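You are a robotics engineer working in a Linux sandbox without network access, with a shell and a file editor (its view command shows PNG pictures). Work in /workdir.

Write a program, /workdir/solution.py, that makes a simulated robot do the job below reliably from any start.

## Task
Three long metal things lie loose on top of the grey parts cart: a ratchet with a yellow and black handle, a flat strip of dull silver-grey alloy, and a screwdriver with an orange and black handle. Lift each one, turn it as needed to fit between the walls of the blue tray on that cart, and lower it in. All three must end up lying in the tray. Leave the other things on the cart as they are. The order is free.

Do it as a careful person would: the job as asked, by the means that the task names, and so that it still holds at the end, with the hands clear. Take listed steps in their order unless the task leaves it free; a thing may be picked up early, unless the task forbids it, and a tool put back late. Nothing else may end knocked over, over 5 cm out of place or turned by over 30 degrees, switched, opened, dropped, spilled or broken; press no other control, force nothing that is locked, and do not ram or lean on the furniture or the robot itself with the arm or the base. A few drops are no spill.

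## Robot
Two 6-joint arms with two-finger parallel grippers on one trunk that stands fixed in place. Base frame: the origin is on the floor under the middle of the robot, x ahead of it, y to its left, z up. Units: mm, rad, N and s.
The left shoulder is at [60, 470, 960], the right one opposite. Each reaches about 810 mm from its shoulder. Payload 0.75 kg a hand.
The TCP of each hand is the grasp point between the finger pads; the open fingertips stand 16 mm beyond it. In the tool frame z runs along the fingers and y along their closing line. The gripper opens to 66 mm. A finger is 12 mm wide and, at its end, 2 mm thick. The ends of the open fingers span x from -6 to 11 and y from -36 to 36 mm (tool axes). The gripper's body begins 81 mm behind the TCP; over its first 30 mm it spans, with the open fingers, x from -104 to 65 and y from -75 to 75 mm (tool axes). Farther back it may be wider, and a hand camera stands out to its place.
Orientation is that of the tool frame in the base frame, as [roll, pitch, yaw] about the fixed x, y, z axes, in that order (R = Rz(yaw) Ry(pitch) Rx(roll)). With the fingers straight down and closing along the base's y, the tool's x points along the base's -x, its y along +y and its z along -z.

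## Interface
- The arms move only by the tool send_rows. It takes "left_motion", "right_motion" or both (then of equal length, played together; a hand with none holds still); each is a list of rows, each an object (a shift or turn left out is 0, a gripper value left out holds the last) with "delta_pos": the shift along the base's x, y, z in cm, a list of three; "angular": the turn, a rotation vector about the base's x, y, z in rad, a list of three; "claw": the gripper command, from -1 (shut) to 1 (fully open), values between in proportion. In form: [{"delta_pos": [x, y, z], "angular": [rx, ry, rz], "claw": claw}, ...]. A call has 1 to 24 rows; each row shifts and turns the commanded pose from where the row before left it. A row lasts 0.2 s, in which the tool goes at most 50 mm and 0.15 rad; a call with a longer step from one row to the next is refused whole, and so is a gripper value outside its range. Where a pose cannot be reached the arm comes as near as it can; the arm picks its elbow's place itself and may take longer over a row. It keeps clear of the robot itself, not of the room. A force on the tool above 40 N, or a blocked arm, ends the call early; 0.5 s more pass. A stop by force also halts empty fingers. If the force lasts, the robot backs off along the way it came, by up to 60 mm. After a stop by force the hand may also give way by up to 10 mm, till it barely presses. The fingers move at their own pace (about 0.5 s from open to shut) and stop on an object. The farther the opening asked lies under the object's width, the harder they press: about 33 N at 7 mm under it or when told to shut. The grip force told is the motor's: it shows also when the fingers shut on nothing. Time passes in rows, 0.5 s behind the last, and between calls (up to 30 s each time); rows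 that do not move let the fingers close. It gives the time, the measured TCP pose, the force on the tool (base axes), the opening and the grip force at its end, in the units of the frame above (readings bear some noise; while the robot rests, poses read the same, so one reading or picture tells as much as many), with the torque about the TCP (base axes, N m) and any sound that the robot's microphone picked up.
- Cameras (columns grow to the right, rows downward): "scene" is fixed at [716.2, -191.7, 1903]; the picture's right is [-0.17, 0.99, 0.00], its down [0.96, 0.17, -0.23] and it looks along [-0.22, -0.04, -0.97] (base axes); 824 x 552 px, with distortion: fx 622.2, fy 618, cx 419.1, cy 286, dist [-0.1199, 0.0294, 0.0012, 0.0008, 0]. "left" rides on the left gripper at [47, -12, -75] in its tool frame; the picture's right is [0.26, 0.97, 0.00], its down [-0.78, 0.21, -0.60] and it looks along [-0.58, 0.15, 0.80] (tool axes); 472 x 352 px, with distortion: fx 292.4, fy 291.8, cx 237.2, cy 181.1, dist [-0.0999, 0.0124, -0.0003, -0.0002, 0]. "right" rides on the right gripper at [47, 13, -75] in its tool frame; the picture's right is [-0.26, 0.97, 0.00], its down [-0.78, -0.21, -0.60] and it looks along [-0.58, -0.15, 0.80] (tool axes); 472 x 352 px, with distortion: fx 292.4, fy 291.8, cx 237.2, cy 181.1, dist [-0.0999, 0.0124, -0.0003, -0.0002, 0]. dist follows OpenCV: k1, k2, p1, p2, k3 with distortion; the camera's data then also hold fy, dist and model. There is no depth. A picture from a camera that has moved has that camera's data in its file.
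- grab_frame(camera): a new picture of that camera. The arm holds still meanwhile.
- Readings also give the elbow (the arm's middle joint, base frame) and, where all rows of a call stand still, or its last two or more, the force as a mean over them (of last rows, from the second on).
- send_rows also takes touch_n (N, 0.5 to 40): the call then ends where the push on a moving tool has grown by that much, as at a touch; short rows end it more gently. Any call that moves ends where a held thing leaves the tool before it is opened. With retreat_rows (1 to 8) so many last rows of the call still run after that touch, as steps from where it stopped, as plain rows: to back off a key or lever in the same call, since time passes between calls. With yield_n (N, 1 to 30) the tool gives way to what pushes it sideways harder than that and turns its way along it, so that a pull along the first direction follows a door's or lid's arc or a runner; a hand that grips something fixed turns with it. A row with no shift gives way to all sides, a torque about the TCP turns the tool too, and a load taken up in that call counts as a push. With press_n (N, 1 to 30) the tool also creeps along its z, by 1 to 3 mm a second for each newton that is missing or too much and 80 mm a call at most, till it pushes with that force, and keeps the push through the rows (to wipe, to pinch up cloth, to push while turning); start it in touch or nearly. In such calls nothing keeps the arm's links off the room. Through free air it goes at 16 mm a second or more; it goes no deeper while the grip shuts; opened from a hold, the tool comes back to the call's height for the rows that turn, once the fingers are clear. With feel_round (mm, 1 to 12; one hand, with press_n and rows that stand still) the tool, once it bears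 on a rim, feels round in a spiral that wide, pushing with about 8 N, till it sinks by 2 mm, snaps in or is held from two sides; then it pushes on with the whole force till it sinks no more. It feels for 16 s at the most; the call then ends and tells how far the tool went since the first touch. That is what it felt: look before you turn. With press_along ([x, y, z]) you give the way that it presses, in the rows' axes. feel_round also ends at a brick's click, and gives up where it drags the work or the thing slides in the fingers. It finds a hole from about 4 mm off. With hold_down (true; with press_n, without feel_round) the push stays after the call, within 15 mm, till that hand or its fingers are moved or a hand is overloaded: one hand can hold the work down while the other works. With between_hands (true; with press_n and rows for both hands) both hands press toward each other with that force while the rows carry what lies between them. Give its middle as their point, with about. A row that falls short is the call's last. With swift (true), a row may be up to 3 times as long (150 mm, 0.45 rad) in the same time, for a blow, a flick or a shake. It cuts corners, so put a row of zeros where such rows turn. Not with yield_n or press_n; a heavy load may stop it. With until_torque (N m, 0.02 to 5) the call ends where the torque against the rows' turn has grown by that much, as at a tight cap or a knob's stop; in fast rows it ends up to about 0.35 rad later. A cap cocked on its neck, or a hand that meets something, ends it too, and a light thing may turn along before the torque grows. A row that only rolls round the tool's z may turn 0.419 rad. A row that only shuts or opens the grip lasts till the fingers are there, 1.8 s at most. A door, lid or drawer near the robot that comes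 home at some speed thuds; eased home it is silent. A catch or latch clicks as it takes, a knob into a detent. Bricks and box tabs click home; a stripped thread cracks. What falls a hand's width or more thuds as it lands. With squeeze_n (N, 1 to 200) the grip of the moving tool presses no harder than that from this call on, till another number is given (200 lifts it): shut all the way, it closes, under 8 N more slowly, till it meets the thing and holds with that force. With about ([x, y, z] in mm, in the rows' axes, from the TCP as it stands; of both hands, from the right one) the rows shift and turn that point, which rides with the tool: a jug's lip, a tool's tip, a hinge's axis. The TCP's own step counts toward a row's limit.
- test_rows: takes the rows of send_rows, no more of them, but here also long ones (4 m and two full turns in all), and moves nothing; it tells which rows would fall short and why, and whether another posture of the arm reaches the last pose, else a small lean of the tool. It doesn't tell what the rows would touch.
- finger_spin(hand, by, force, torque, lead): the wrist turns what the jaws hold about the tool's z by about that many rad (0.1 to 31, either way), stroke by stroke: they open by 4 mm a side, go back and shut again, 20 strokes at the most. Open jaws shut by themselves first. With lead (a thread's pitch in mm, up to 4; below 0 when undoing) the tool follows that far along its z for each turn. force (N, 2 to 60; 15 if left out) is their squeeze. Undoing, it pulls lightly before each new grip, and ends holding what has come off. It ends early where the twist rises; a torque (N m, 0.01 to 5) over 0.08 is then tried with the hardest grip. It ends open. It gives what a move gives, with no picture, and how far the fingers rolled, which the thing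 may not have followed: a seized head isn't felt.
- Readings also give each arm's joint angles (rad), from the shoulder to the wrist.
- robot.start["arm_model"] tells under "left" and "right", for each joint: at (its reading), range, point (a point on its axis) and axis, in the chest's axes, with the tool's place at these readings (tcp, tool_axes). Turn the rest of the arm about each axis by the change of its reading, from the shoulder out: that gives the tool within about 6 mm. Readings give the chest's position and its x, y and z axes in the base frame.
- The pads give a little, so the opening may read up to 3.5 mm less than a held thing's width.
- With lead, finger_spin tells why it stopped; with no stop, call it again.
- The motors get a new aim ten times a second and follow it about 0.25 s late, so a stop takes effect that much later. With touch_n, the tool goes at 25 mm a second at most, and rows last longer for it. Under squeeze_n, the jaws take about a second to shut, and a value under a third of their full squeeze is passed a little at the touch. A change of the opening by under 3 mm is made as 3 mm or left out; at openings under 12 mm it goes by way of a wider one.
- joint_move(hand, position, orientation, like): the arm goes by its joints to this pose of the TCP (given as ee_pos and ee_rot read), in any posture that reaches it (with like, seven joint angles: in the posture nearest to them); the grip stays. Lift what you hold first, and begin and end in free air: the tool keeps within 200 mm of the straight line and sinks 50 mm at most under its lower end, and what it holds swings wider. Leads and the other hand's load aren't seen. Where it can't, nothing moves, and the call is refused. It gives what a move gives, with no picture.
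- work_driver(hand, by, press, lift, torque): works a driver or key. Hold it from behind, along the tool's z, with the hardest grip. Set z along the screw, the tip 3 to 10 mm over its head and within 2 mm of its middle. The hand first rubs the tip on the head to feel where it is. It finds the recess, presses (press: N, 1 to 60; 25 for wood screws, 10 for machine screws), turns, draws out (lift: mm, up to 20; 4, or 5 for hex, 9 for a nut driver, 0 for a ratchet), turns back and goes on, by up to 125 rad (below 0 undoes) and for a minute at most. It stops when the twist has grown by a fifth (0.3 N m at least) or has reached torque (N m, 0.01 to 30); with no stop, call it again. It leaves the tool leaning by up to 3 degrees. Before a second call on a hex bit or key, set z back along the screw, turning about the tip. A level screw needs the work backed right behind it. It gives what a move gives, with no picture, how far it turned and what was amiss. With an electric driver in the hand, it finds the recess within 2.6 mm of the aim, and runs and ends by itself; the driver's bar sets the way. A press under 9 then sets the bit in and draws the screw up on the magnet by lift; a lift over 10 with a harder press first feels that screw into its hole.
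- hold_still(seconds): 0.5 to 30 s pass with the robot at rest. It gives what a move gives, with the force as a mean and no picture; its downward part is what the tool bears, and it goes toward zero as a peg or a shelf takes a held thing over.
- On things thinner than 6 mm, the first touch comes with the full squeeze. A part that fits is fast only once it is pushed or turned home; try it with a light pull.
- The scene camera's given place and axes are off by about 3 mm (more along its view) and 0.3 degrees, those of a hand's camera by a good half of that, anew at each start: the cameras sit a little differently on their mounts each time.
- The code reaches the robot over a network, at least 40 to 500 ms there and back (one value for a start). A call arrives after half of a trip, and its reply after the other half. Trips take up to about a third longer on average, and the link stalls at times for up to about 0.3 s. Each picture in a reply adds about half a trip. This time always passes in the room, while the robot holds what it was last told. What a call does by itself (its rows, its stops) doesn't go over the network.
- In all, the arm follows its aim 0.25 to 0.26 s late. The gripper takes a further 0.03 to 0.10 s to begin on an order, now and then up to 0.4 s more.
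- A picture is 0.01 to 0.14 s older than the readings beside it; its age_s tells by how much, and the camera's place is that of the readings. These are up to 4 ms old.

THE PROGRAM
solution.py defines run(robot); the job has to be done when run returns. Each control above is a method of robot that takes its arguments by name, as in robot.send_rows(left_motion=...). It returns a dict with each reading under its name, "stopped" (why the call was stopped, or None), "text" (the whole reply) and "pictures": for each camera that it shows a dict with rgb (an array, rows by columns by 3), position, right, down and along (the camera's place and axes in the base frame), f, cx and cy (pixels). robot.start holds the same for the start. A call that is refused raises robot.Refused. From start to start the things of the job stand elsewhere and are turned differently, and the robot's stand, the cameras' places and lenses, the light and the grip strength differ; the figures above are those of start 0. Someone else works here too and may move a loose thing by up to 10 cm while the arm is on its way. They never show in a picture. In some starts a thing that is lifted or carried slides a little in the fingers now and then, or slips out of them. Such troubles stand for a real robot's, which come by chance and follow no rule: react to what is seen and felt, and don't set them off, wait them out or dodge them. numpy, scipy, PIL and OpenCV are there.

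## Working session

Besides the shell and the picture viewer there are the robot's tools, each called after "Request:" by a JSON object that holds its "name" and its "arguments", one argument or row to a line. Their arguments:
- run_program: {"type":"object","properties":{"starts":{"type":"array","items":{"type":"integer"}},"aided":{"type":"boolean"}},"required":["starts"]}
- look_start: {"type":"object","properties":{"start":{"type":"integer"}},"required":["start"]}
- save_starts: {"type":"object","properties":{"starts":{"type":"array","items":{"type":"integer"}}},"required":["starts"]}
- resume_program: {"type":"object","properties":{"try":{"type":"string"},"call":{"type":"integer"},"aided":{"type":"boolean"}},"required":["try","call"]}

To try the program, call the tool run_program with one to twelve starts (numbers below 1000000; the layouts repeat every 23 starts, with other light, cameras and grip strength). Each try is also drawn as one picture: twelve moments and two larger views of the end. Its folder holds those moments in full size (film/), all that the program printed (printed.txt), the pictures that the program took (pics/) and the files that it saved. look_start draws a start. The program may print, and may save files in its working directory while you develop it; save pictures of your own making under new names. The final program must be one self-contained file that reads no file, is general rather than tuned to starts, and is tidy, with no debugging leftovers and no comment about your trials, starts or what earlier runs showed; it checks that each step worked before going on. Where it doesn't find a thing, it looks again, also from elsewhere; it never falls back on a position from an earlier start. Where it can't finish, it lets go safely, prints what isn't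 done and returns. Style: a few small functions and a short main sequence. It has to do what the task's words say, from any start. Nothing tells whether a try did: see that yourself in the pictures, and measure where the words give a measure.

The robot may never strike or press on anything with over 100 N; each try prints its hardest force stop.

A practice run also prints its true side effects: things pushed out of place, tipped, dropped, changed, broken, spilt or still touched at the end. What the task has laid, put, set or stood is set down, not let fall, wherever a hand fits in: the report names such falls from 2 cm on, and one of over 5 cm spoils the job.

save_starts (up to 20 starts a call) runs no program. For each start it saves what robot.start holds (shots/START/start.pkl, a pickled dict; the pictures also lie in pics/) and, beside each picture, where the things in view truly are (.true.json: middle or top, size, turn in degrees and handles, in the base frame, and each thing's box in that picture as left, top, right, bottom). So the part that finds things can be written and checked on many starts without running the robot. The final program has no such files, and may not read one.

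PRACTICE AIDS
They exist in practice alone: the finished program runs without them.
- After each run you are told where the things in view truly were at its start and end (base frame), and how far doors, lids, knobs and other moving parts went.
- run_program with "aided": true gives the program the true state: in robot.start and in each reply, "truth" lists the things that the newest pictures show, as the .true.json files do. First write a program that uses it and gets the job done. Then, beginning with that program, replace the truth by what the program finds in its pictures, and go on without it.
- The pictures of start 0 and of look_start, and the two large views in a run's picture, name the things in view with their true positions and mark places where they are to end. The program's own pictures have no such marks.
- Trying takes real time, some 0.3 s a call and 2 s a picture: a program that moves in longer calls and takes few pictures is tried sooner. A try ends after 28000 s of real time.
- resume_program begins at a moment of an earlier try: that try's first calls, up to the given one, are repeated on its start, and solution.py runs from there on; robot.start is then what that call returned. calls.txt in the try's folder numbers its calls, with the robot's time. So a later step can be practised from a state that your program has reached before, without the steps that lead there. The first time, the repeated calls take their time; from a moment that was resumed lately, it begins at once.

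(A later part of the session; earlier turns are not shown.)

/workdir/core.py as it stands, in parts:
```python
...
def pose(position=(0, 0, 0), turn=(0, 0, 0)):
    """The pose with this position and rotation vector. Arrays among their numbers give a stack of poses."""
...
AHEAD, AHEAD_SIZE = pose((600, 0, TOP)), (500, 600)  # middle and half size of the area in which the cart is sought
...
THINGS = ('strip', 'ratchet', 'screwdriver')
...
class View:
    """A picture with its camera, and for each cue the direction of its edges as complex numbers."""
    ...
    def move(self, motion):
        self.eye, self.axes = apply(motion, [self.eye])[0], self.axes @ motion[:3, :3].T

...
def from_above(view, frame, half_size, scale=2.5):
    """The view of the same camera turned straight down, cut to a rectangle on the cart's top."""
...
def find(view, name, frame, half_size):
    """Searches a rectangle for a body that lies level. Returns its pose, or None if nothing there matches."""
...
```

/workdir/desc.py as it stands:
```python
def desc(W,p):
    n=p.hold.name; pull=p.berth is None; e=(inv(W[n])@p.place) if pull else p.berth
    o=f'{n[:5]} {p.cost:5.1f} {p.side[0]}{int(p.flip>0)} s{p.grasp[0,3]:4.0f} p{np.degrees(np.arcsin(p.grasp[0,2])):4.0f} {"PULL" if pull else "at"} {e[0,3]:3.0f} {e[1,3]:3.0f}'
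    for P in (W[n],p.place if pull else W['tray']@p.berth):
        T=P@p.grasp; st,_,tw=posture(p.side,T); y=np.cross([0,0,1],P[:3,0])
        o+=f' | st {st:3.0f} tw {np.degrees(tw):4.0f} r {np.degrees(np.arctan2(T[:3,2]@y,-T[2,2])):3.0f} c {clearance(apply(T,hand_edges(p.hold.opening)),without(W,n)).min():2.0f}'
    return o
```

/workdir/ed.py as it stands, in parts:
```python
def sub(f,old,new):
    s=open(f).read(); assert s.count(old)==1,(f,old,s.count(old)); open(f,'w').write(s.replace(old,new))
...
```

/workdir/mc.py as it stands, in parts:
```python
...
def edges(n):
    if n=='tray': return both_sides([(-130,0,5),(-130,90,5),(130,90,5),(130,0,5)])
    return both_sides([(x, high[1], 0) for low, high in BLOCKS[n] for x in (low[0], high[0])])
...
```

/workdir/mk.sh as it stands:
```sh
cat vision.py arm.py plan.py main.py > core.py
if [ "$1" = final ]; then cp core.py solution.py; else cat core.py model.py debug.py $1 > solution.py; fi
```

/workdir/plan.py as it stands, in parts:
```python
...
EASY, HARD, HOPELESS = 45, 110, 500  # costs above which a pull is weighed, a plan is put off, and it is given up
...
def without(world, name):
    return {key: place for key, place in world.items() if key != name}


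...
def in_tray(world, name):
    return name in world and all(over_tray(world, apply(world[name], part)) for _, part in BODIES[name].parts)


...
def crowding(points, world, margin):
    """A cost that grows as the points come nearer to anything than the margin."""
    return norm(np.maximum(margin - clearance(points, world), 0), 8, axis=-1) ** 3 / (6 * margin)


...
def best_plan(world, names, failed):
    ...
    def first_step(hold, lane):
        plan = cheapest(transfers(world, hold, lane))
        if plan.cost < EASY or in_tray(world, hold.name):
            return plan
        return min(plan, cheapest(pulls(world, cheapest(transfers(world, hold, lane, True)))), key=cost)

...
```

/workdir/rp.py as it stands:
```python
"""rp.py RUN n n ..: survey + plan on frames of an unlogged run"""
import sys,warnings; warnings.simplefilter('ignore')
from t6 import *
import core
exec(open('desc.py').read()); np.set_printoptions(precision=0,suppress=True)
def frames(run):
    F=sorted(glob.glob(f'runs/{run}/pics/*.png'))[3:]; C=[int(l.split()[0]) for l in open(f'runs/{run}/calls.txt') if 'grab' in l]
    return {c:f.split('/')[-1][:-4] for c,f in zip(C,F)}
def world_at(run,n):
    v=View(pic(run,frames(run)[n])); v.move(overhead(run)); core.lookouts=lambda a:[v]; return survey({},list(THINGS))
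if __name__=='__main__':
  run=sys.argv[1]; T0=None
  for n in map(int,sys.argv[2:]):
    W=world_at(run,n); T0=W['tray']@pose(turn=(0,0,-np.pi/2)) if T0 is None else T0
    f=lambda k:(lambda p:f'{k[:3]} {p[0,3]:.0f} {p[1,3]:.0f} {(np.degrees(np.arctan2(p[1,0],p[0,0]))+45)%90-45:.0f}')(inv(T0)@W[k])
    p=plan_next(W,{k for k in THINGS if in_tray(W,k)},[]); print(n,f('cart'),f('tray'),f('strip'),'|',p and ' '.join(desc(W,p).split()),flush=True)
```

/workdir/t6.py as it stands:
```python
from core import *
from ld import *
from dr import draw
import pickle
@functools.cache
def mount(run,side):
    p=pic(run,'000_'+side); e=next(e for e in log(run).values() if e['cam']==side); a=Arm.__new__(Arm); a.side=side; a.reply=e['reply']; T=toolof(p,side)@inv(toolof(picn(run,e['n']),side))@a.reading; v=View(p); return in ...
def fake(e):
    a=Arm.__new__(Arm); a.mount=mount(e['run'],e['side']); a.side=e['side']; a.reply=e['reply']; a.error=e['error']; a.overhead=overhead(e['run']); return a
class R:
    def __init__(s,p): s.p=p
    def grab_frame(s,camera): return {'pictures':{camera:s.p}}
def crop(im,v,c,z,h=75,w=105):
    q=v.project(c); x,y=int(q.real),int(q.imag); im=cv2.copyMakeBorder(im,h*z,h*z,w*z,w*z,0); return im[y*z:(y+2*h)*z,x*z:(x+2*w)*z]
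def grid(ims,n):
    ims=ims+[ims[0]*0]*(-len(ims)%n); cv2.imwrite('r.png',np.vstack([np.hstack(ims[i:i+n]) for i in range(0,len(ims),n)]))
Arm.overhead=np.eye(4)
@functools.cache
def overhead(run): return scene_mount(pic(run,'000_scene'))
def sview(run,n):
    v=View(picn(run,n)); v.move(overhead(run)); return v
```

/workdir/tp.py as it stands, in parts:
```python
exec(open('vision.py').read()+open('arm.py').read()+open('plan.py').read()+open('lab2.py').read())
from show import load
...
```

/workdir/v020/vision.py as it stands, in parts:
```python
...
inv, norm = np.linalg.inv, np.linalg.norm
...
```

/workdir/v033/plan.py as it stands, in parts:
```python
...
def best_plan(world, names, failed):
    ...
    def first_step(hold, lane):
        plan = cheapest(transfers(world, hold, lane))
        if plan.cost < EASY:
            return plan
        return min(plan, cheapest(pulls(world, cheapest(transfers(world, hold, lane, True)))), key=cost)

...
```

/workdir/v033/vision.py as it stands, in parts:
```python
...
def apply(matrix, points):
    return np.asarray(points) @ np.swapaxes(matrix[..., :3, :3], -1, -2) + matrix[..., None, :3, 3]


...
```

View /workdir/r.png

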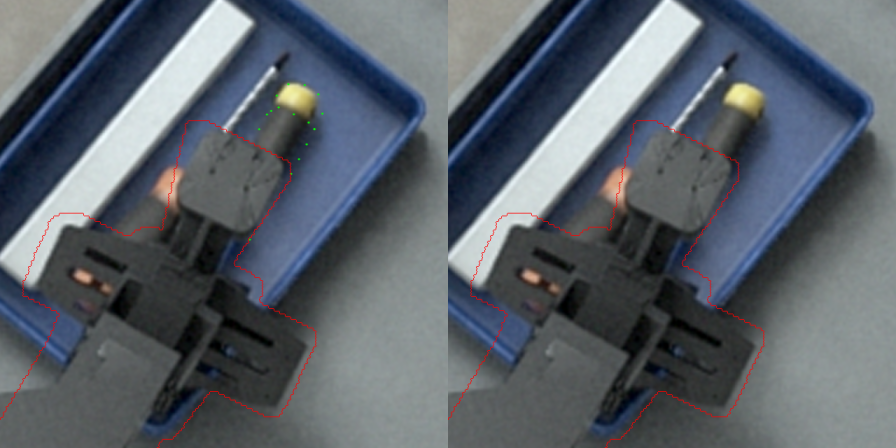

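```bash
cd /workdir && export OMP_NUM_THREADS=1 && python - <<'E'
from ed import *
s=open('plan.py').read()
if "or in_tray(world, hold.name)" not in s:
    sub('plan.py',"        if plan.cost < EASY:","        if plan.cost < EASY or in_tray(world, hold.name):")
E
sh mk.sh final && awk 'length>120 {print FNR": "length}' solution.py; python -m pyflakes solution.py 2>&1 | head; python -c "import solution"; wc -l solution.py; grep -nE "open\(|pickle|truth|print\(" solution.py; sed -n '/^# -* planning/,/^def clearance/p' solution.py; sed -n '/^def room_cost/,/^def refined/p' solution.py; sed -n '/^def find/,/^def scene_mount/p' solution.py | head -14
```

```text
python3.13: No module named pyflakes
858 solution.py
858:            print(f"Not done: the {name} was not {'laid down in the tray' if name in world else 'found'}.")
# ---------------------------------------------------------------- planning

# A stretch of a thing that can be pinched: its middle and half length along the thing, its width, the opening
# to come with, how far the fingertips pass its axis, how far the hand may roll about that axis, and the height of
# that axis over the thing's own. A hold of no width is a light press of the shut fingers on the thing's top.
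Hold = namedtuple('Hold', 'name middle leeway width opening bite roll level', defaults=[0])
LIFT_HOLDS = [Hold('strip', 0, 64, 31, 39, 3.5, 0.17), Hold('ratchet', 32, 6, 15, 28, 11, 0.8),
              Hold('screwdriver', -40, 6, 32, 42, 10, 0.8)]
PULL_HOLDS = [Hold('strip', 0, 100, 0, 0, 0, 0.6, 7), Hold('ratchet', 83, 0, 10, 22, 2, 0.5, 16),
              Hold('ratchet', -60, 25, 30, 42, 9, 0.8), Hold('ratchet', 35, 22, 15, 28, 11, 0.8),
              Hold('screwdriver', -65, 22, 34, 44, 10, 0.8), Hold('screwdriver', 45, 30, 5, 20, 11, 0.8)]
WALLS = {'cart': (296.5, 216.5, 7, 32), 'tray': (128.5, 88.5, 3, 45)}  # half length and width, thickness, height
BLOCKS = {name: [(points.min(0), points.max(0)) for _, points in BODIES[name].parts] for name in THINGS}
TRAY_FLOOR = 4
LANES = (-46, 46, 0)  # across the tray, one for each thing
BOTH_WAYS = (0, np.pi)
EASY, HARD, HOPELESS = 45, 110, 500  # costs above which a pull is weighed, a plan is put off, and it is given up

# The grasp is the tool's pose in the thing's frame, the berth the thing's pose in the tray's frame.
# A plan without a berth pulls the thing to the place from which it is to be lifted.
Plan = namedtuple('Plan', 'hold side flip grasp place lane berth cost')


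def clearance(points, world):
def room_cost(world, name, place):
    """The cost of poses of a thing that lie near a wall or another thing."""
    edges = both_sides([(x, high[1], -20) for low, high in BLOCKS[name] for x in (low[0], high[0])])
    return crowding(apply(place, np.r_[edges, edges[::3] * (1, 0, 1)]), without(world, name), 14) / 2


def grasp_for(hold, flip, choice):
    """Tool poses in a thing's frame; choice sets the place along it and the hand's pitch and roll."""
    along = hold.middle + hold.leeway * np.tanh(choice[0] / 2)
    pitch, roll = 0.3 * choice[1], hold.roll * np.tanh(choice[2] / 3)
    bite = np.minimum(hold.bite, (BODIES[hold.name].rest - hold.opening / 2 * abs(np.sin(roll))) / np.cos(roll))
    height = 16 * np.cos(pitch) + 6 * abs(np.sin(pitch)) - bite
    return (pose((along, 0, hold.level), (0, 0, flip)) @ pose(turn=(roll, 0, 0))
            @ pose((0, 0, height), (0, -pitch, 0)) @ DOWNWARD)


def refined(draft, size, *options):
def find(view, name, frame, half_size):
    """Searches a rectangle for a body that lies level. Returns its pose, or None if nothing there matches."""
    body = BODIES[name]
    frame = raised(frame, body.rest)
    above, points = from_above(view, frame, half_size)
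    spectra = {cue: fft2(above.edges[cue] * above.visible) * (2 if cue == body.key else 1) for cue, _ in body.parts}
    red = above.picture['rgb'][..., 0].astype(float)
    shine = cv2.erode(red, np.ones((7, 7))) / np.median(red + 1)  # tells the strip from a gap of its width
    weight = np.clip(shine - 0.7, 0, 1) if name == 'strip' else np.ones(red.shape)
    weight = np.pad(weight[10:-10, 10:-10], 10).ravel()
    peaks = []
    for yaw in np.linspace(0, np.pi * (1 if name in ('cart', 'tray', 'strip') else 2), 128, endpoint=False):
        total = 0
        for cue, part in body.parts:
```

```bash
cd /workdir && export OMP_NUM_THREADS=1 && python - <<'E'
from ed import *
sub('vision.py',"    weight = np.pad(weight[10:-10, 10:-10], 10).ravel()\n","    weight = np.pad(weight[10:-10, 10:-10], 10).ravel()  # no body has its middle on the rectangle's border\n")
sub('plan.py',"    return crowding(apply(place, np.r_[edges, edges[::3] * (1, 0, 1)]), without(world, name), 14) / 2\n",
"    spine = edges[::3] * (1, 0, 1)\n    return crowding(apply(place, np.r_[edges, spine]), without(world, name), 14) / 2\n")
E
sh mk.sh final && awk 'length>120 {print FNR": "length}' solution.py; python tp.py 3 | cut -c1-60; mkdir -p v036 && cp vision.py arm.py plan.py main.py debug.py solution.py v036/
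```

```text
3 10.7s
    screw   6.1 l0 s -40 p  -1 at  -0   1 | st 513 tw   15 r
    ratch   5.7 l0 s  33 p   0 at   2  48 | st 557 tw  -92 r
    strip   5.3 l0 s -22 p   3 at   0 -43 | st 545 tw  -24 r
```

Request:
{"name": "run_program", "arguments": {
  "starts": [300,301,302,303,304,305,306,307,308,309,310,311]
}}

```text
start 300: the program ran to its end; ended at 227 s after 120 calls; force stops 0; side effects: none; picture: runs/036_start300/film.png
truly, at the start (base frame, mm): ratchet middle [605.0, -111.0, 804.0], turned -134.0 degrees; parts tray middle [491.0, 1.0, 811.0], turned -44.0 degrees; dull alloy trim strip middle [642.0, 98.0, 795.0], turned -44.0 degrees; cross screwdriver middle [397.0, -152.0, 803.0], turned -44.0 degrees
truly, at the end (base frame, mm): ratchet middle [526.0, -34.0, 808.0], turned -133.0 degrees; parts tray middle [489.0, 3.0, 811.0], turned -44.0 degrees; dull alloy trim strip middle [496.0, 1.0, 799.0], turned -131.0 degrees; cross screwdriver middle [453.0, 36.0, 807.0], turned 49.0 degrees; shampoo bottle middle [700.0, -400.0, 885.0], turned -134.0 degrees

start 301: the program ran to its end; ended at 248 s after 127 calls; force stops 0; side effects: none; picture: runs/036_start301/film.png
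truly, at the start (base frame, mm): ratchet middle [580.0, 7.0, 804.0], turned -132.0 degrees; parts tray middle [461.0, 114.0, 811.0], turned -42.0 degrees; dull alloy trim strip middle [608.0, 217.0, 795.0], turned -42.0 degrees; cross screwdriver middle [374.0, -44.0, 803.0], turned -42.0 degrees
truly, at the end (base frame, mm): ratchet middle [488.0, 80.0, 808.0], turned -132.0 degrees; parts tray middle [463.0, 112.0, 811.0], turned -42.0 degrees; dull alloy trim strip middle [467.0, 125.0, 799.0], turned 48.0 degrees; cross screwdriver middle [420.0, 145.0, 807.0], turned -132.0 degrees

start 302: the program ran to its end; ended at 231 s after 124 calls; force stops 0; side effects: none; picture: runs/036_start302/film.png
truly, at the start (base frame, mm): ratchet middle [556.0, 48.0, 804.0], turned -134.0 degrees; parts tray middle [441.0, 159.0, 811.0], turned -44.0 degrees; dull alloy trim strip middle [591.0, 257.0, 795.0], turned -44.0 degrees; cross screwdriver middle [348.0, 5.0, 803.0], turned -44.0 degrees; shampoo bottle middle [652.0, -241.0, 885.0], turned -134.0 degrees; grease tin middle [735.0, -140.0, 828.0], turned -134.0 degrees
truly, at the end (base frame, mm): ratchet middle [410.0, 192.0, 808.0], turned 47.0 degrees; parts tray middle [441.0, 158.0, 811.0], turned -44.0 degrees; dull alloy trim strip middle [475.0, 126.0, 799.0], turned -134.0 degrees; cross screwdriver middle [446.0, 163.0, 807.0], turned 47.0 degrees; shampoo bottle middle [652.0, -241.0, 885.0], turned -134.0 degrees

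start 303: the program ran to its end; ended at 209 s after 125 calls; force stops 0; side effects: none; picture: runs/036_start303/film.png
truly, at the start (base frame, mm): ratchet middle [616.0, -74.0, 804.0], turned -135.0 degrees; parts tray middle [502.0, 38.0, 811.0], turned -45.0 degrees; dull alloy trim strip middle [653.0, 135.0, 795.0], turned -45.0 degrees; cross screwdriver middle [408.0, -114.0, 803.0], turned -45.0 degrees
truly, at the end (base frame, mm): ratchet middle [537.0, 1.0, 808.0], turned -135.0 degrees; parts tray middle [501.0, 41.0, 811.0], turned -45.0 degrees; dull alloy trim strip middle [503.0, 40.0, 799.0], turned 44.0 degrees; cross screwdriver middle [466.0, 76.0, 807.0], turned 46.0 degrees

start 304: the program ran to its end; ended at 205 s after 125 calls; force stops 0; side effects: none; picture: runs/036_start304/film.png
truly, at the start (base frame, mm): ratchet middle [594.0, 55.0, 804.0], turned -134.0 degrees; parts tray middle [480.0, 167.0, 811.0], turned -44.0 degrees; dull alloy trim strip middle [631.0, 264.0, 795.0], turned -44.0 degrees; cross screwdriver middle [386.0, 15.0, 803.0], turned -44.0 degrees; shampoo bottle middle [689.0, -234.0, 885.0], turned -134.0 degrees
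truly, at the end (base frame, mm): ratchet middle [517.0, 139.0, 808.0], turned -134.0 degrees; parts tray middle [482.0, 166.0, 811.0], turned -44.0 degrees; dull alloy trim strip middle [485.0, 167.0, 799.0], turned 44.0 degrees; cross screwdriver middle [445.0, 202.0, 807.0], turned -136.0 degrees

start 305: the program ran to its end; ended at 240 s after 141 calls; force stops 0; side effects: none; picture: runs/036_start305/film.png
truly, at the start (base frame, mm): ratchet middle [613.0, 97.0, 804.0], turned -128.0 degrees; parts tray middle [487.0, 196.0, 811.0], turned -38.0 degrees; dull alloy trim strip middle [627.0, 309.0, 795.0], turned -38.0 degrees; cross screwdriver middle [410.0, 34.0, 803.0], turned -38.0 degrees; shampoo bottle middle [738.0, -180.0, 885.0], turned -128.0 degrees
truly, at the end (base frame, mm): ratchet middle [528.0, 165.0, 808.0], turned -128.0 degrees; parts tray middle [491.0, 193.0, 811.0], turned -38.0 degrees; dull alloy trim strip middle [455.0, 221.0, 799.0], turned 52.0 degrees; cross screwdriver middle [491.0, 193.0, 807.0], turned 52.0 degrees

start 306: the program ran to its end; ended at 517 s after 255 calls; force stops 0; side effects: none; picture: runs/036_start306/film.png
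truly, at the start (base frame, mm): ratchet middle [601.0, -52.0, 804.0], turned -141.0 degrees; parts tray middle [501.0, 73.0, 811.0], turned -51.0 degrees; dull alloy trim strip middle [663.0, 151.0, 795.0], turned -51.0 degrees; cross screwdriver middle [389.0, -68.0, 803.0], turned -51.0 degrees; measuring set case middle [540.0, -1050.0, 820.0], turned -141.0 degrees
truly, at the end (base frame, mm): ratchet middle [525.0, 29.0, 808.0], turned -142.0 degrees; parts tray middle [501.0, 72.0, 811.0], turned -52.0 degrees; dull alloy trim strip middle [501.0, 75.0, 799.0], turned 38.0 degrees; cross screwdriver middle [472.0, 118.0, 807.0], turned 39.0 degrees; shampoo bottle middle [660.0, -351.0, 885.0], turned -141.0 degrees

start 307: the program ran to its end; ended at 354 s after 170 calls; force stops 0; side effects: none; picture: runs/036_start307/film.png
truly, at the start (base frame, mm): ratchet middle [580.0, -20.0, 804.0], turned -137.0 degrees; parts tray middle [471.0, 98.0, 811.0], turned -47.0 degrees; dull alloy trim strip middle [627.0, 187.0, 795.0], turned -47.0 degrees; cross screwdriver middle [370.0, -50.0, 803.0], turned -47.0 degrees; shampoo bottle middle [659.0, -313.0, 885.0], turned -137.0 degrees
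truly, at the end (base frame, mm): ratchet middle [495.0, 51.0, 808.0], turned -139.0 degrees; parts tray middle [471.0, 96.0, 811.0], turned -47.0 degrees; dull alloy trim strip middle [471.0, 99.0, 799.0], turned 42.0 degrees; cross screwdriver middle [438.0, 137.0, 807.0], turned 43.0 degrees; shampoo bottle middle [660.0, -314.0, 885.0], turned -137.0 degrees

start 308: the program ran to its end; ended at 312 s after 158 calls; force stops 0; side effects: none; picture: runs/036_start308/film.png
truly, at the start (base frame, mm): ratchet middle [582.0, 28.0, 804.0], turned -132.0 degrees; parts tray middle [464.0, 136.0, 811.0], turned -42.0 degrees; dull alloy trim strip middle [612.0, 238.0, 795.0], turned -42.0 degrees; cross screwdriver middle [376.0, -21.0, 803.0], turned -42.0 degrees; shampoo bottle middle [687.0, -258.0, 885.0], turned -132.0 degrees
truly, at the end (base frame, mm): ratchet middle [500.0, 102.0, 808.0], turned -132.0 degrees; parts tray middle [468.0, 132.0, 811.0], turned -43.0 degrees; dull alloy trim strip middle [434.0, 165.0, 799.0], turned -132.0 degrees; cross screwdriver middle [468.0, 135.0, 807.0], turned 48.0 degrees

start 309: the program ran to its end; ended at 268 s after 149 calls; force stops 0; side effects: none; picture: runs/036_start309/film.png
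truly, at the start (base frame, mm): ratchet middle [651.0, -60.0, 804.0], turned -135.0 degrees; parts tray middle [538.0, 53.0, 811.0], turned -45.0 degrees; dull alloy trim strip middle [689.0, 149.0, 795.0], turned -45.0 degrees; cross screwdriver middle [443.0, -100.0, 803.0], turned -45.0 degrees
truly, at the end (base frame, mm): ratchet middle [568.0, 16.0, 808.0], turned -135.0 degrees; parts tray middle [537.0, 54.0, 811.0], turned -45.0 degrees; dull alloy trim strip middle [538.0, 55.0, 799.0], turned 46.0 degrees; cross screwdriver middle [494.0, 87.0, 807.0], turned 44.0 degrees

start 310: the program ran to its end; ended at 299 s after 169 calls; force stops 0; side effects: none; picture: runs/036_start310/film.png
truly, at the start (base frame, mm): ratchet middle [622.0, -78.0, 804.0], turned -138.0 degrees; parts tray middle [516.0, 42.0, 811.0], turned -48.0 degrees; dull alloy trim strip middle [673.0, 128.0, 795.0], turned -48.0 degrees; cross screwdriver middle [412.0, -104.0, 803.0], turned -48.0 degrees; measuring set case middle [454.0, -897.0, 820.0], turned -138.0 degrees
truly, at the end (base frame, mm): ratchet middle [541.0, 1.0, 808.0], turned -139.0 degrees; parts tray middle [515.0, 43.0, 811.0], turned -49.0 degrees; dull alloy trim strip middle [515.0, 43.0, 799.0], turned 40.0 degrees; cross screwdriver middle [490.0, 79.0, 807.0], turned 41.0 degrees; shampoo bottle middle [697.0, -373.0, 885.0], turned -138.0 degrees

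start 311: the program ran to its end; ended at 266 s after 133 calls; force stops 0; side effects: none; picture: runs/036_start311/film.png
truly, at the start (base frame, mm): ratchet middle [609.0, -79.0, 804.0], turned -138.0 degrees; parts tray middle [502.0, 39.0, 811.0], turned -48.0 degrees; dull alloy trim strip middle [658.0, 127.0, 795.0], turned -48.0 degrees; cross screwdriver middle [399.0, -109.0, 803.0], turned -48.0 degrees
truly, at the end (base frame, mm): ratchet middle [534.0, 6.0, 808.0], turned -138.0 degrees; parts tray middle [500.0, 42.0, 811.0], turned -48.0 degrees; dull alloy trim strip middle [500.0, 35.0, 799.0], turned 41.0 degrees; cross screwdriver middle [467.0, 73.0, 807.0], turned 43.0 degrees; shampoo bottle middle [688.0, -373.0, 885.0], turned -138.0 degrees
```

```bash
cd /workdir && export OMP_NUM_THREADS=1; cat > ends.py <<'E'
"""ends.py RUNPREFIX: the cart in the last scene picture of each try"""
from rp import *
ims=[]
for d in sorted(glob.glob(f'runs/{sys.argv[1]}_*')):
    run=d[5:]; F=frames(run); v=View(pic(run,F[max(F)])); v.move(overhead(run))
    c=find(v,'cart',AHEAD,AHEAD_SIZE); t=find(v,'tray',c,(320,240))
    if (inv(c)@t)[0,3]>0: c=c@pose(turn=(0,0,np.pi))
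    im=from_above(v,c,(320,240),2.0)[0].picture['rgb'][...,::-1].copy(); cv2.putText(im,run[9:],(150,30),0,.7,(0,255,255),2); ims.append(im)
grid(ims,4)
E
python ends.py 036; cat > hist.py <<'E'
"""hist.py RUN..: where the things lie at each survey of an unlogged try"""
from rp import *
for run in sys.argv[1:]:
    F=frames(run); C=[l.split() for l in open(f'runs/{run}/calls.txt')]; T={int(c[0]):float(c[1]) for c in C if c[0].isdigit()}
    ns=[n for n,f in F.items() if 'scene' in f and all(k not in F for k in (n-1,n-2,n-3)) and (n+1 not in F)]
    T0=None; last=None; print(run)
    for n in ns:
        W=world_at(run,n)
        if len(W)<5: print('  ',n,'partly hidden'); continue
        if T0 is None: T0=W['tray']@pose(turn=(0,0,-np.pi/2)); T0=T0 if (inv(T0)@W['cart'])[0,3]>0 else T0@pose(turn=(0,0,np.pi))
        print('  ',n,f'{T.get(n+1,0)-T[n]:.0f}s',' | '.join(f'{k[:3]} {(inv(T0)@p)[0,3]:.0f} {(inv(T0)@p)[1,3]:.0f}' for k,p in W.items()),flush=True)
E
python hist.py 036_start306
```

```text
036_start306
   3 10s car 191 -0 | tra 0 0 | str 41 175 | rat 162 1 | scr 39 -176
   20 12s car 191 -0 | tra 0 -0 | str 101 177 | rat 162 1 | scr 39 -176
   44 10s car 191 -0 | tra -0 0 | str 33 173 | rat 162 1 | scr 39 -176
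   65 6s car 191 -0 | tra 0 -0 | str 33 175 | rat 163 2 | scr 39 -176
   69 7s car 191 -0 | tra 0 0 | str 83 186 | rat 162 1 | scr 39 -176
   87 10s car 191 -0 | tra 1 -0 | str -3 2 | rat 162 1 | scr 39 -176
   107 6s car 191 -0 | tra 0 0 | str -3 2 | rat 162 1 | scr 39 -175
   111 7s car 191 -0 | tra 0 0 | str -3 1 | rat 162 1 | scr 14 -199
   129 7s car 191 -0 | tra -0 -0 | str -1 1 | rat 162 2 | scr -52 4
   151 5s car 191 -0 | tra -1 0 | str -2 1 | rat 163 1 | scr -52 4
   156 7s car 191 -0 | tra -0 -0 | str -1 1 | rat 164 -3 | scr -52 5
   176 5s car 191 -0 | tra -1 -0 | str -2 1 | rat 164 -3 | scr -52 4
   181 7s car 191 -0 | tra -0 -0 | str -1 1 | rat 173 -6 | scr -52 5
   204 4s car 191 -0 | tra -0 -0 | str -1 1 | rat 174 -6 | scr -52 4
   209 7s car 191 -0 | tra 0 -0 | str -1 1 | rat 176 -10 | scr -52 5
   232 6s car 191 -0 | tra -0 -0 | str -1 1 | rat 175 -10 | scr -52 4
   236 3s car 191 -0 | tra -0 -0 | str -2 1 | rat 169 -15 | scr -52 5
   255 -517s car 191 -0 | tra 0 -0 | str -1 1 | rat 51 -8 | scr -52 5
```

View /workdir/r.png

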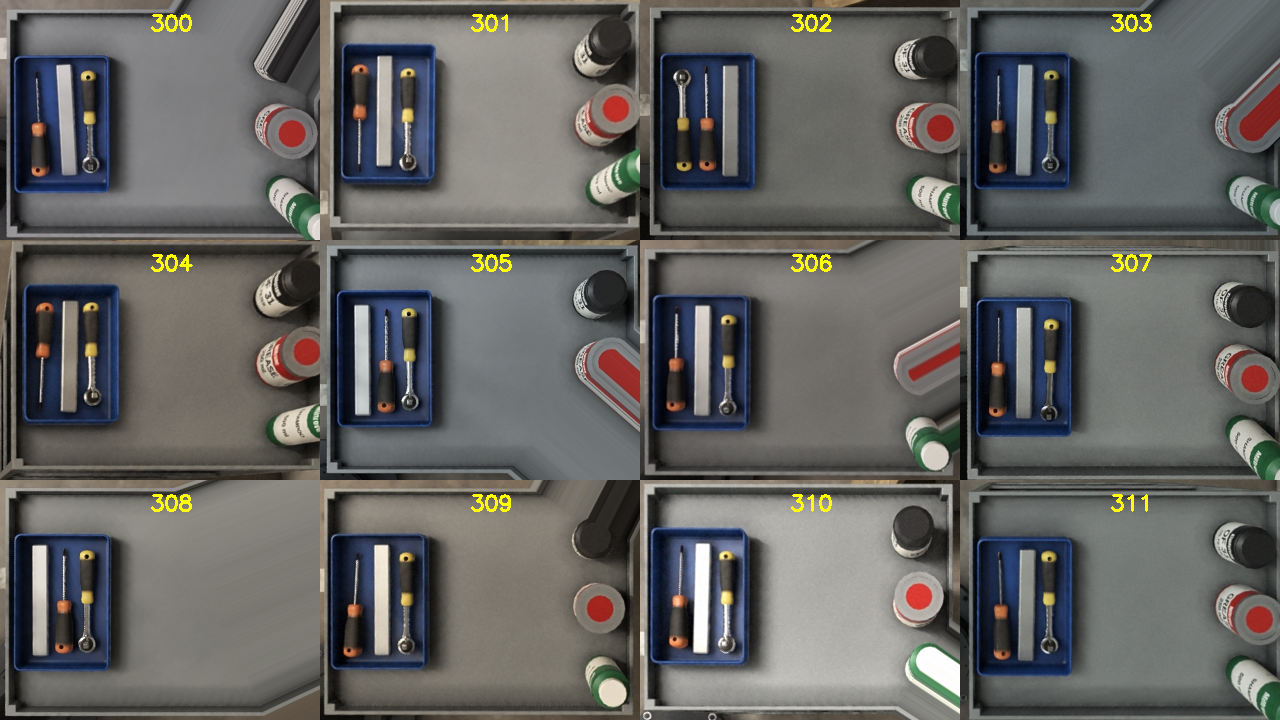

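Request:
{"name": "run_program", "arguments": {
  "starts": [312,313,314,315,316,317,318,319,320,321,322]
}}

```text
start 312: the program ran to its end; ended at 371 s after 176 calls; force stops 0; side effects: none; picture: runs/037_start312/film.png
truly, at the start (base frame, mm): ratchet middle [635.0, 92.0, 804.0], turned -94.0 degrees; parts tray middle [476.0, 104.0, 811.0], turned -4.0 degrees; dull alloy trim strip middle [529.0, 276.0, 795.0], turned -4.0 degrees; cross screwdriver middle [502.0, -73.0, 803.0], turned -4.0 degrees
truly, at the end (base frame, mm): ratchet middle [421.0, 108.0, 808.0], turned 87.0 degrees; parts tray middle [470.0, 104.0, 811.0], turned -5.0 degrees; dull alloy trim strip middle [523.0, 104.0, 799.0], turned 85.0 degrees; cross screwdriver middle [483.0, 99.0, 807.0], turned 82.0 degrees

start 313: the program ran to its end; ended at 212 s after 129 calls; force stops 0; side effects: none; picture: runs/037_start313/film.png
truly, at the start (base frame, mm): ratchet middle [578.0, -111.0, 804.0], turned -136.0 degrees; parts tray middle [467.0, 4.0, 811.0], turned -46.0 degrees; dull alloy trim strip middle [621.0, 97.0, 795.0], turned -46.0 degrees; cross screwdriver middle [369.0, -146.0, 803.0], turned -46.0 degrees
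truly, at the end (base frame, mm): ratchet middle [500.0, -29.0, 808.0], turned -135.0 degrees; parts tray middle [469.0, 6.0, 811.0], turned -45.0 degrees; dull alloy trim strip middle [470.0, 6.0, 799.0], turned -135.0 degrees; cross screwdriver middle [432.0, 43.0, 807.0], turned 46.0 degrees; shampoo bottle middle [664.0, -403.0, 885.0], turned -136.0 degrees

start 314: the program ran to its end; ended at 219 s after 127 calls; force stops 0; side effects: none; picture: runs/037_start314/film.png
truly, at the start (base frame, mm): ratchet middle [586.0, -99.0, 804.0], turned -142.0 degrees; parts tray middle [487.0, 27.0, 811.0], turned -52.0 degrees; dull alloy trim strip middle [649.0, 104.0, 795.0], turned -52.0 degrees; cross screwdriver middle [374.0, -113.0, 803.0], turned -52.0 degrees
truly, at the end (base frame, mm): ratchet middle [452.0, 68.0, 808.0], turned -143.0 degrees; parts tray middle [485.0, 31.0, 811.0], turned -52.0 degrees; dull alloy trim strip middle [485.0, 30.0, 799.0], turned 37.0 degrees; cross screwdriver middle [512.0, -6.0, 807.0], turned 37.0 degrees; shampoo bottle middle [643.0, -398.0, 885.0], turned -142.0 degrees

start 315: the program ran to its end; ended at 291 s after 177 calls; force stops 0; side effects: none; picture: runs/037_start315/film.png
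truly, at the start (base frame, mm): ratchet middle [580.0, 0.0, 804.0], turned -129.0 degrees; parts tray middle [455.0, 99.0, 811.0], turned -39.0 degrees; dull alloy trim strip middle [595.0, 211.0, 795.0], turned -39.0 degrees; cross screwdriver middle [377.0, -62.0, 803.0], turned -39.0 degrees
truly, at the end (base frame, mm): ratchet middle [448.0, 100.0, 808.0], turned -131.0 degrees; parts tray middle [454.0, 101.0, 811.0], turned -39.0 degrees; dull alloy trim strip middle [488.0, 75.0, 799.0], turned 50.0 degrees; cross screwdriver middle [415.0, 129.0, 807.0], turned -130.0 degrees

start 316: the program ran to its end; ended at 244 s after 133 calls; force stops 0; side effects: none; picture: runs/037_start316/film.png
truly, at the start (base frame, mm): ratchet middle [599.0, -55.0, 804.0], turned -129.0 degrees; parts tray middle [475.0, 46.0, 811.0], turned -39.0 degrees; dull alloy trim strip middle [617.0, 156.0, 795.0], turned -39.0 degrees; cross screwdriver middle [395.0, -115.0, 803.0], turned -39.0 degrees; measuring set case middle [580.0, -906.0, 820.0], turned -129.0 degrees
truly, at the end (base frame, mm): ratchet middle [513.0, 15.0, 808.0], turned -129.0 degrees; parts tray middle [477.0, 45.0, 811.0], turned -40.0 degrees; dull alloy trim strip middle [441.0, 72.0, 799.0], turned -129.0 degrees; cross screwdriver middle [476.0, 45.0, 807.0], turned 51.0 degrees

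start 317: the program ran to its end; ended at 298 s after 176 calls; force stops 0; side effects: none; picture: runs/037_start317/film.png
truly, at the start (base frame, mm): ratchet middle [571.0, 41.0, 804.0], turned -139.0 degrees; parts tray middle [467.0, 162.0, 811.0], turned -49.0 degrees; dull alloy trim strip middle [625.0, 246.0, 795.0], turned -49.0 degrees; cross screwdriver middle [360.0, 18.0, 803.0], turned -49.0 degrees; shampoo bottle middle [641.0, -255.0, 885.0], turned -139.0 degrees; grease tin middle [733.0, -163.0, 828.0], turned -139.0 degrees
truly, at the end (base frame, mm): ratchet middle [529.0, 90.0, 808.0], turned -142.0 degrees; parts tray middle [501.0, 134.0, 811.0], turned -49.0 degrees; dull alloy trim strip middle [500.0, 135.0, 799.0], turned 41.0 degrees; cross screwdriver middle [468.0, 172.0, 807.0], turned -139.0 degrees; shampoo bottle middle [642.0, -255.0, 885.0], turned -139.0 degrees

start 318: the program ran to its end; ended at 441 s after 242 calls; force stops 0; side effects: none; picture: runs/037_start318/film.png
truly, at the start (base frame, mm): ratchet middle [564.0, -19.0, 804.0], turned -140.0 degrees; parts tray middle [462.0, 104.0, 811.0], turned -50.0 degrees; dull alloy trim strip middle [622.0, 185.0, 795.0], turned -50.0 degrees; cross screwdriver middle [353.0, -38.0, 803.0], turned -50.0 degrees; measuring set case middle [495.0, -985.0, 820.0], turned -140.0 degrees
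truly, at the end (base frame, mm): ratchet middle [460.0, 108.0, 805.0], turned -145.0 degrees; parts tray middle [461.0, 106.0, 811.0], turned -51.0 degrees; dull alloy trim strip middle [430.0, 137.0, 799.0], turned 40.0 degrees; cross screwdriver middle [495.0, 70.0, 807.0], turned 37.0 degrees; shampoo bottle middle [629.0, -316.0, 885.0], turned -140.0 degrees

start 319: the program ran to its end; ended at 262 s after 145 calls; force stops 0; side effects: none; picture: runs/037_start319/film.png
truly, at the start (base frame, mm): ratchet middle [628.0, -54.0, 804.0], turned -131.0 degrees; parts tray middle [507.0, 50.0, 811.0], turned -41.0 degrees; dull alloy trim strip middle [651.0, 157.0, 795.0], turned -41.0 degrees; cross screwdriver middle [423.0, -108.0, 803.0], turned -41.0 degrees; measuring set case middle [698.0, -871.0, 820.0], turned -131.0 degrees
truly, at the end (base frame, mm): ratchet middle [544.0, 9.0, 808.0], turned -131.0 degrees; parts tray middle [507.0, 50.0, 811.0], turned -40.0 degrees; dull alloy trim strip middle [513.0, 42.0, 799.0], turned -130.0 degrees; cross screwdriver middle [472.0, 77.0, 807.0], turned 49.0 degrees

start 320: the program ran to its end; ended at 456 s after 239 calls; force stops 0; side effects: none; picture: runs/037_start320/film.png
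truly, at the start (base frame, mm): ratchet middle [593.0, -74.0, 804.0], turned -135.0 degrees; parts tray middle [480.0, 39.0, 811.0], turned -45.0 degrees; dull alloy trim strip middle [632.0, 135.0, 795.0], turned -45.0 degrees; cross screwdriver middle [384.0, -113.0, 803.0], turned -45.0 degrees
truly, at the end (base frame, mm): ratchet middle [481.0, 49.0, 808.0], turned -136.0 degrees; parts tray middle [515.0, 17.0, 811.0], turned -45.0 degrees; dull alloy trim strip middle [516.0, 11.0, 799.0], turned -136.0 degrees; cross screwdriver middle [552.0, -17.0, 807.0], turned 44.0 degrees; shampoo bottle middle [685.0, -364.0, 885.0], turned -135.0 degrees

start 321: the program ran to its end; ended at 279 s after 158 calls; force stops 0; side effects: none; picture: runs/037_start321/film.png
truly, at the start (base frame, mm): ratchet middle [585.0, -51.0, 804.0], turned -132.0 degrees; parts tray middle [466.0, 57.0, 811.0], turned -42.0 degrees; dull alloy trim strip middle [614.0, 160.0, 795.0], turned -42.0 degrees; cross screwdriver middle [379.0, -100.0, 803.0], turned -42.0 degrees; measuring set case middle [700.0, -1059.0, 820.0], turned -132.0 degrees
truly, at the end (base frame, mm): ratchet middle [428.0, 88.0, 808.0], turned -132.0 degrees; parts tray middle [463.0, 61.0, 811.0], turned -42.0 degrees; dull alloy trim strip middle [468.0, 63.0, 799.0], turned -131.0 degrees; cross screwdriver middle [494.0, 32.0, 807.0], turned 46.0 degrees; shampoo bottle middle [691.0, -336.0, 885.0], turned -132.0 degrees

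start 322: the program ran to its end; ended at 328 s after 156 calls; force stops 0; side effects: none; picture: runs/037_start322/film.png
truly, at the start (base frame, mm): ratchet middle [601.0, -42.0, 804.0], turned -141.0 degrees; parts tray middle [500.0, 82.0, 811.0], turned -51.0 degrees; dull alloy trim strip middle [660.0, 162.0, 795.0], turned -51.0 degrees; cross screwdriver middle [389.0, -60.0, 803.0], turned -51.0 degrees; shampoo bottle middle [663.0, -340.0, 885.0], turned -141.0 degrees
truly, at the end (base frame, mm): ratchet middle [532.0, 46.0, 808.0], turned -141.0 degrees; parts tray middle [500.0, 82.0, 811.0], turned -51.0 degrees; dull alloy trim strip middle [497.0, 83.0, 799.0], turned 39.0 degrees; cross screwdriver middle [469.0, 125.0, 807.0], turned 41.0 degrees; shampoo bottle middle [663.0, -340.0, 885.0], turned -141.0 degrees
```

```bash
cd /workdir && export OMP_NUM_THREADS=1; python ends.py 037; cat > hist.py <<'E'
"""hist.py RUN..: per attempt the call pattern and what moved"""
from rp import *
for run in sys.argv[1:]:
    F=frames(run); N=max(F); seq=''.join('m' if n not in F else 'S' if 'scene' in F[n] else F[n].split('_')[1][0] for n in range(1,N+1))
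    ns=[n for n in F if seq[n-1]=='S' and (n<5 or seq[n-4:n-1]=='mmm')]
    T0=None; last=None; out=[]; prev=0
    for n in ns:
        part=seq[prev:n]
        if prev and n<N and part.count('S')==2 and sum(map(part.count,'lr'))==4 and seq[n:n+9].replace('m','')[:1]=='S': continue
        W=world_at(run,n)
        if T0 is None: T0=W['tray']@pose(turn=(0,0,-np.pi/2)); T0=T0 if (inv(T0)@W['cart'])[0,3]>0 else T0@pose(turn=(0,0,np.pi))
        P={k:(inv(T0)@p)[:2,3] for k,p in W.items()}
        if last: out.append(f"#{n} {(part.replace('m','').replace('S','') or '-')[0]}{sum(map(part.count,'lr'))}/{part.count('S')} "+','.join(f"{k[:3]}"+(' IN' if k in THINGS and in_tray(W,k) else f' {(P[k]-last[k])[0]:+.0f}{(P[k]-last[k])[1]:+.0f}') for k in P if k in last and norm(P[k]-last[k])>(3 if k in THINGS and not in_tray(W,k) else 12)))
        last={**(last or {}),**P}; prev=n
    print(run[9:],' | '.join(out),flush=True)
E
(python hist.py 036_start30{5,6,7,8,9} 036_start310 037_start312 > m_a.txt 2>&1 &) ; python hist.py 037_start3{15,17,18,19,20,21,22}; sleep 10; cat m_a.txt
```

```text
315 #44 l7/7 scr IN | #70 l4/3  | #94 l4/3 str -3-2 | #137 l7/7 str IN | #177 r7/7 rat IN
317 #19 l3/2 tra +43+8 | #45 r4/3 rat +8-1 | #69 r4/3 rat +24+20,scr -0+3 | #85 r3/4 rat IN,scr +0-3 | #111 l4/3  | #132 l3/4 str IN | #155 l4/3  | #176 l3/4 scr IN
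318 #42 l7/7 str IN | #81 l7/7 scr IN | #89 r1/1  | #116 r4/3 rat -29-3 | #138 r4/3  | #160 r4/2  | #185 r4/3  | #193 r1/1  | #220 r4/3 rat -35+15 | #242 r3/4 rat IN
319 #15 r2/1 scr +82+4 | #58 r7/7 scr IN | #80 l4/3 str -19+31 | #101 l3/4 str IN | #127 r4/3 rat -15+18 | #145 r3/4 rat IN
320 #19 l3/2 tra +43+8 | #43 l4/3 str -21+3 | #87 l7/7 str IN | #114 r4/3 scr -4-4 | #154 r7/7 scr IN | #178 r4/3 rat +14-1 | #196 r2/3 rat -15-1 | #222 r4/3 rat +10+3 | #239 r3/4 rat IN
321 #29 l4/3 scr -9-3 | #54 r4/3 scr -23-15 | #74 r3/4 scr IN | #117 l7/7 str IN | #140 r4/3 rat -21+8 | #158 r3/4 rat IN
322 #16 l3/1 str +43-15 | #37 l4/3 str -58+14 | #79 l7/7 str IN | #118 l7/7 scr IN | #156 r7/7 rat IN
305 #26 l4/3 rat +10+22 | #43 l3/4 rat IN | #57 l3/2 str +57+9 | #97 l7/7 str IN | #141 l7/7 scr IN
306 #20 l3/2 str +60+1 | #44 l4/3 str -68-4 | #69 l4/3 str +51+14 | #87 l3/4 str IN | #111 l4/3 scr -25-23 | #129 l3/4 scr IN | #156 r4/3 rat +2-4 | #181 r4/3 rat +9-4 | #209 r4/3 rat +3-4 | #236 r4/3 rat -7-4 | #255 r3/4 rat IN
307 #19 l3/2 str +50-2 | #61 l7/7 str IN | #84 l4/3 scr -19+9 | #125 l7/7 scr IN | #149 r4/3 rat +15-24 | #170 r3/4 rat IN
308 #23 l4/3 str +4+0,rat +10+0,scr +4-0 | #27 -0/1 rat -1-10 | #47 l3/4 rat IN | #74 l4/3 str -8-2 | #98 l4/3 str +25+16 | #115 l3/4 str IN | #158 l7/7 scr IN
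309 #30 l4/4 str -9-89 | #69 l7/7 str IN | #111 r7/7 scr IN | #149 r7/7 rat IN
310 #44 l7/7 str IN | #67 r4/3 scr -22+10 | #107 l7/7 scr IN | #130 r4/3 rat +11-4 | #169 r7/7 rat IN
312 #26 r4/3 scr -42-23 | #46 r3/4 scr IN | #72 l4/3 rat -0+50 | #97 l4/3 str -17-333,rat +0+17 | #119 l3/4 str +17+333,rat IN | #133 l3/2 str +50-9 | #176 l7/7 str IN
```

View /workdir/r.png

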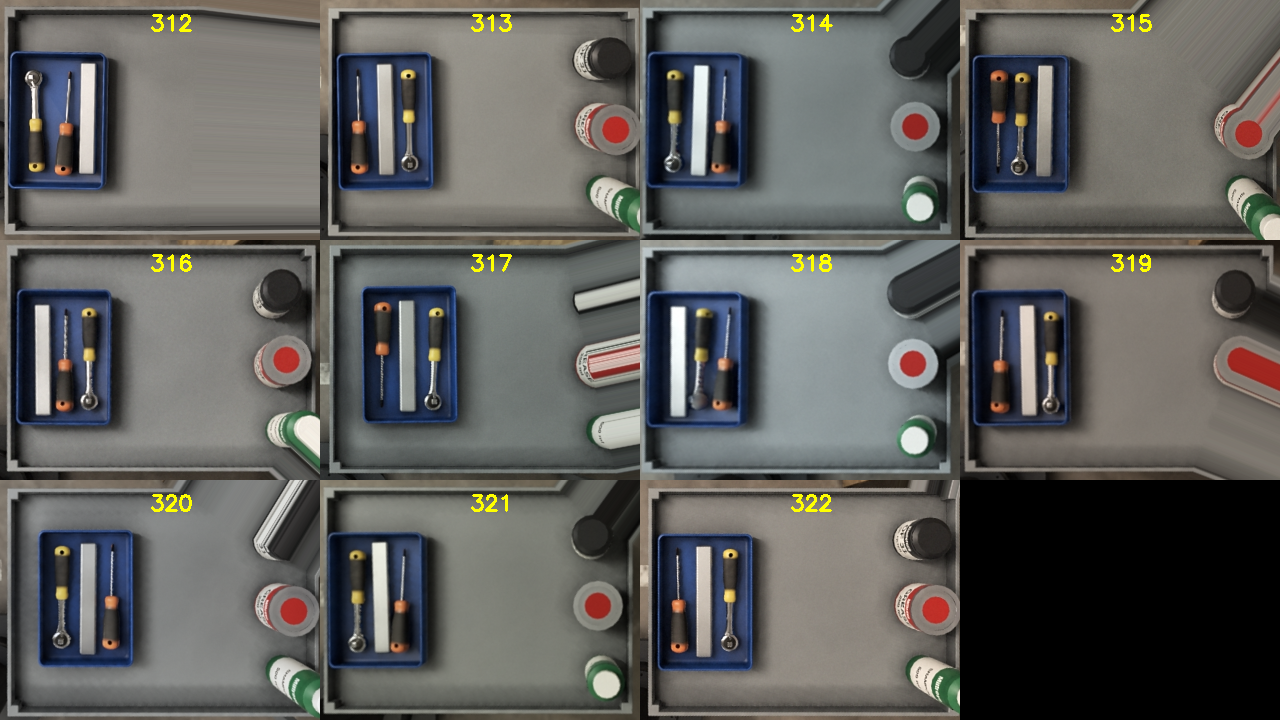

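```bash
cd /workdir && export OMP_NUM_THREADS=1; (python rp.py 036_start306 129 156 181 209 | sed 's/car.*str[^|]*|//' > m_a.txt; python rp.py 037_start315 44 70 94 | sed 's/car[^|]*|//' >> m_a.txt) & python rp.py 037_start318 81 89 116 138 160 185 193 | sed 's/car[^|]*|//'; wait; cat m_a.txt; python - <<'E'
from rp import *
for run,a,b in (('036_start306',129,240),('037_start318',81,225),('037_start315',44,120)):
    F=frames(run); print(run,''.join('.' if n not in F else 'S' if 'scene' in F[n] else 'h' for n in range(a,b)))
E
```

```text
81  ratch 24.7 r1 s 35 p -34 at -1 1 | st 529 tw -20 r 11 c 15 | st 567 tw -34 r 10 c 1
89  ratch 24.6 r1 s 31 p -34 at -4 0 | st 531 tw -21 r 12 c 13 | st 567 tw -35 r 10 c 1
116  ratch 23.5 r1 s 34 p -32 at 2 2 | st 526 tw 8 r -14 c 9 | st 567 tw -31 r 2 c 2
138  ratch 26.3 r1 s 34 p -31 at -0 5 | st 532 tw 13 r -16 c 13 | st 568 tw -27 r -0 c 1
160  ratch 23.9 r1 s 34 p -31 at -0 4 | st 531 tw 18 r -20 c 17 | st 568 tw -28 r 0 c 2
185  ratch 25.9 r1 s 31 p -31 at -3 5 | st 533 tw 14 r -19 c 13 | st 568 tw -28 r -0 c 1
193  ratch 23.8 r1 s 33 p -30 at -1 2 | st 533 tw 14 r -19 c 14 | st 568 tw -30 r -1 c 2
129  ratch 10.3 r1 s 32 p -34 at 2 -45 | st 545 tw -11 r 9 c 16 | st 562 tw -23 r 6 c 4
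156  ratch 9.9 r1 s 33 p -33 at 1 -45 | st 544 tw -14 r 13 c 13 | st 560 tw -24 r 6 c 4
181  ratch 10.1 r1 s 33 p -31 at -2 -44 | st 546 tw 1 r 2 c 29 | st 564 tw -20 r 3 c 4
209  ratch 11.2 r1 s 32 p -31 at -9 -47 | st 542 tw -3 r 6 c 23 | st 561 tw -24 r 10 c 5
44  strip 7.3 l1 s 24 p -6 at 0 -44 | st 547 tw -14 r -1 c 3 | st 541 tw -94 r -11 c 11
70  strip 6.5 l1 s 23 p -5 at 0 -44 | st 549 tw -15 r -0 c 4 | st 545 tw -93 r -10 c 11
94  strip 6.6 l1 s 27 p -5 at -1 -46 | st 546 tw -17 r 1 c 4 | st 546 tw -92 r -10 c 9
036_start306 S...h.h...hS.h........S....S...h..h..hS.h......S....S...h...h.hS..h........S....S...h..h.hS...h........S...S.hS
037_start318 S...h...S....h..h..hS.h......S.....S...h.h.hS.h......S...S...h.h.hS.h..........S....h..h..hS.h......S...S...h...S....h..h...hS.h......S....S....
037_start315 S...h..h.hS..h.......S....S...h.h.hS.h.......S....S....h..h.hS.h......S..S..
```

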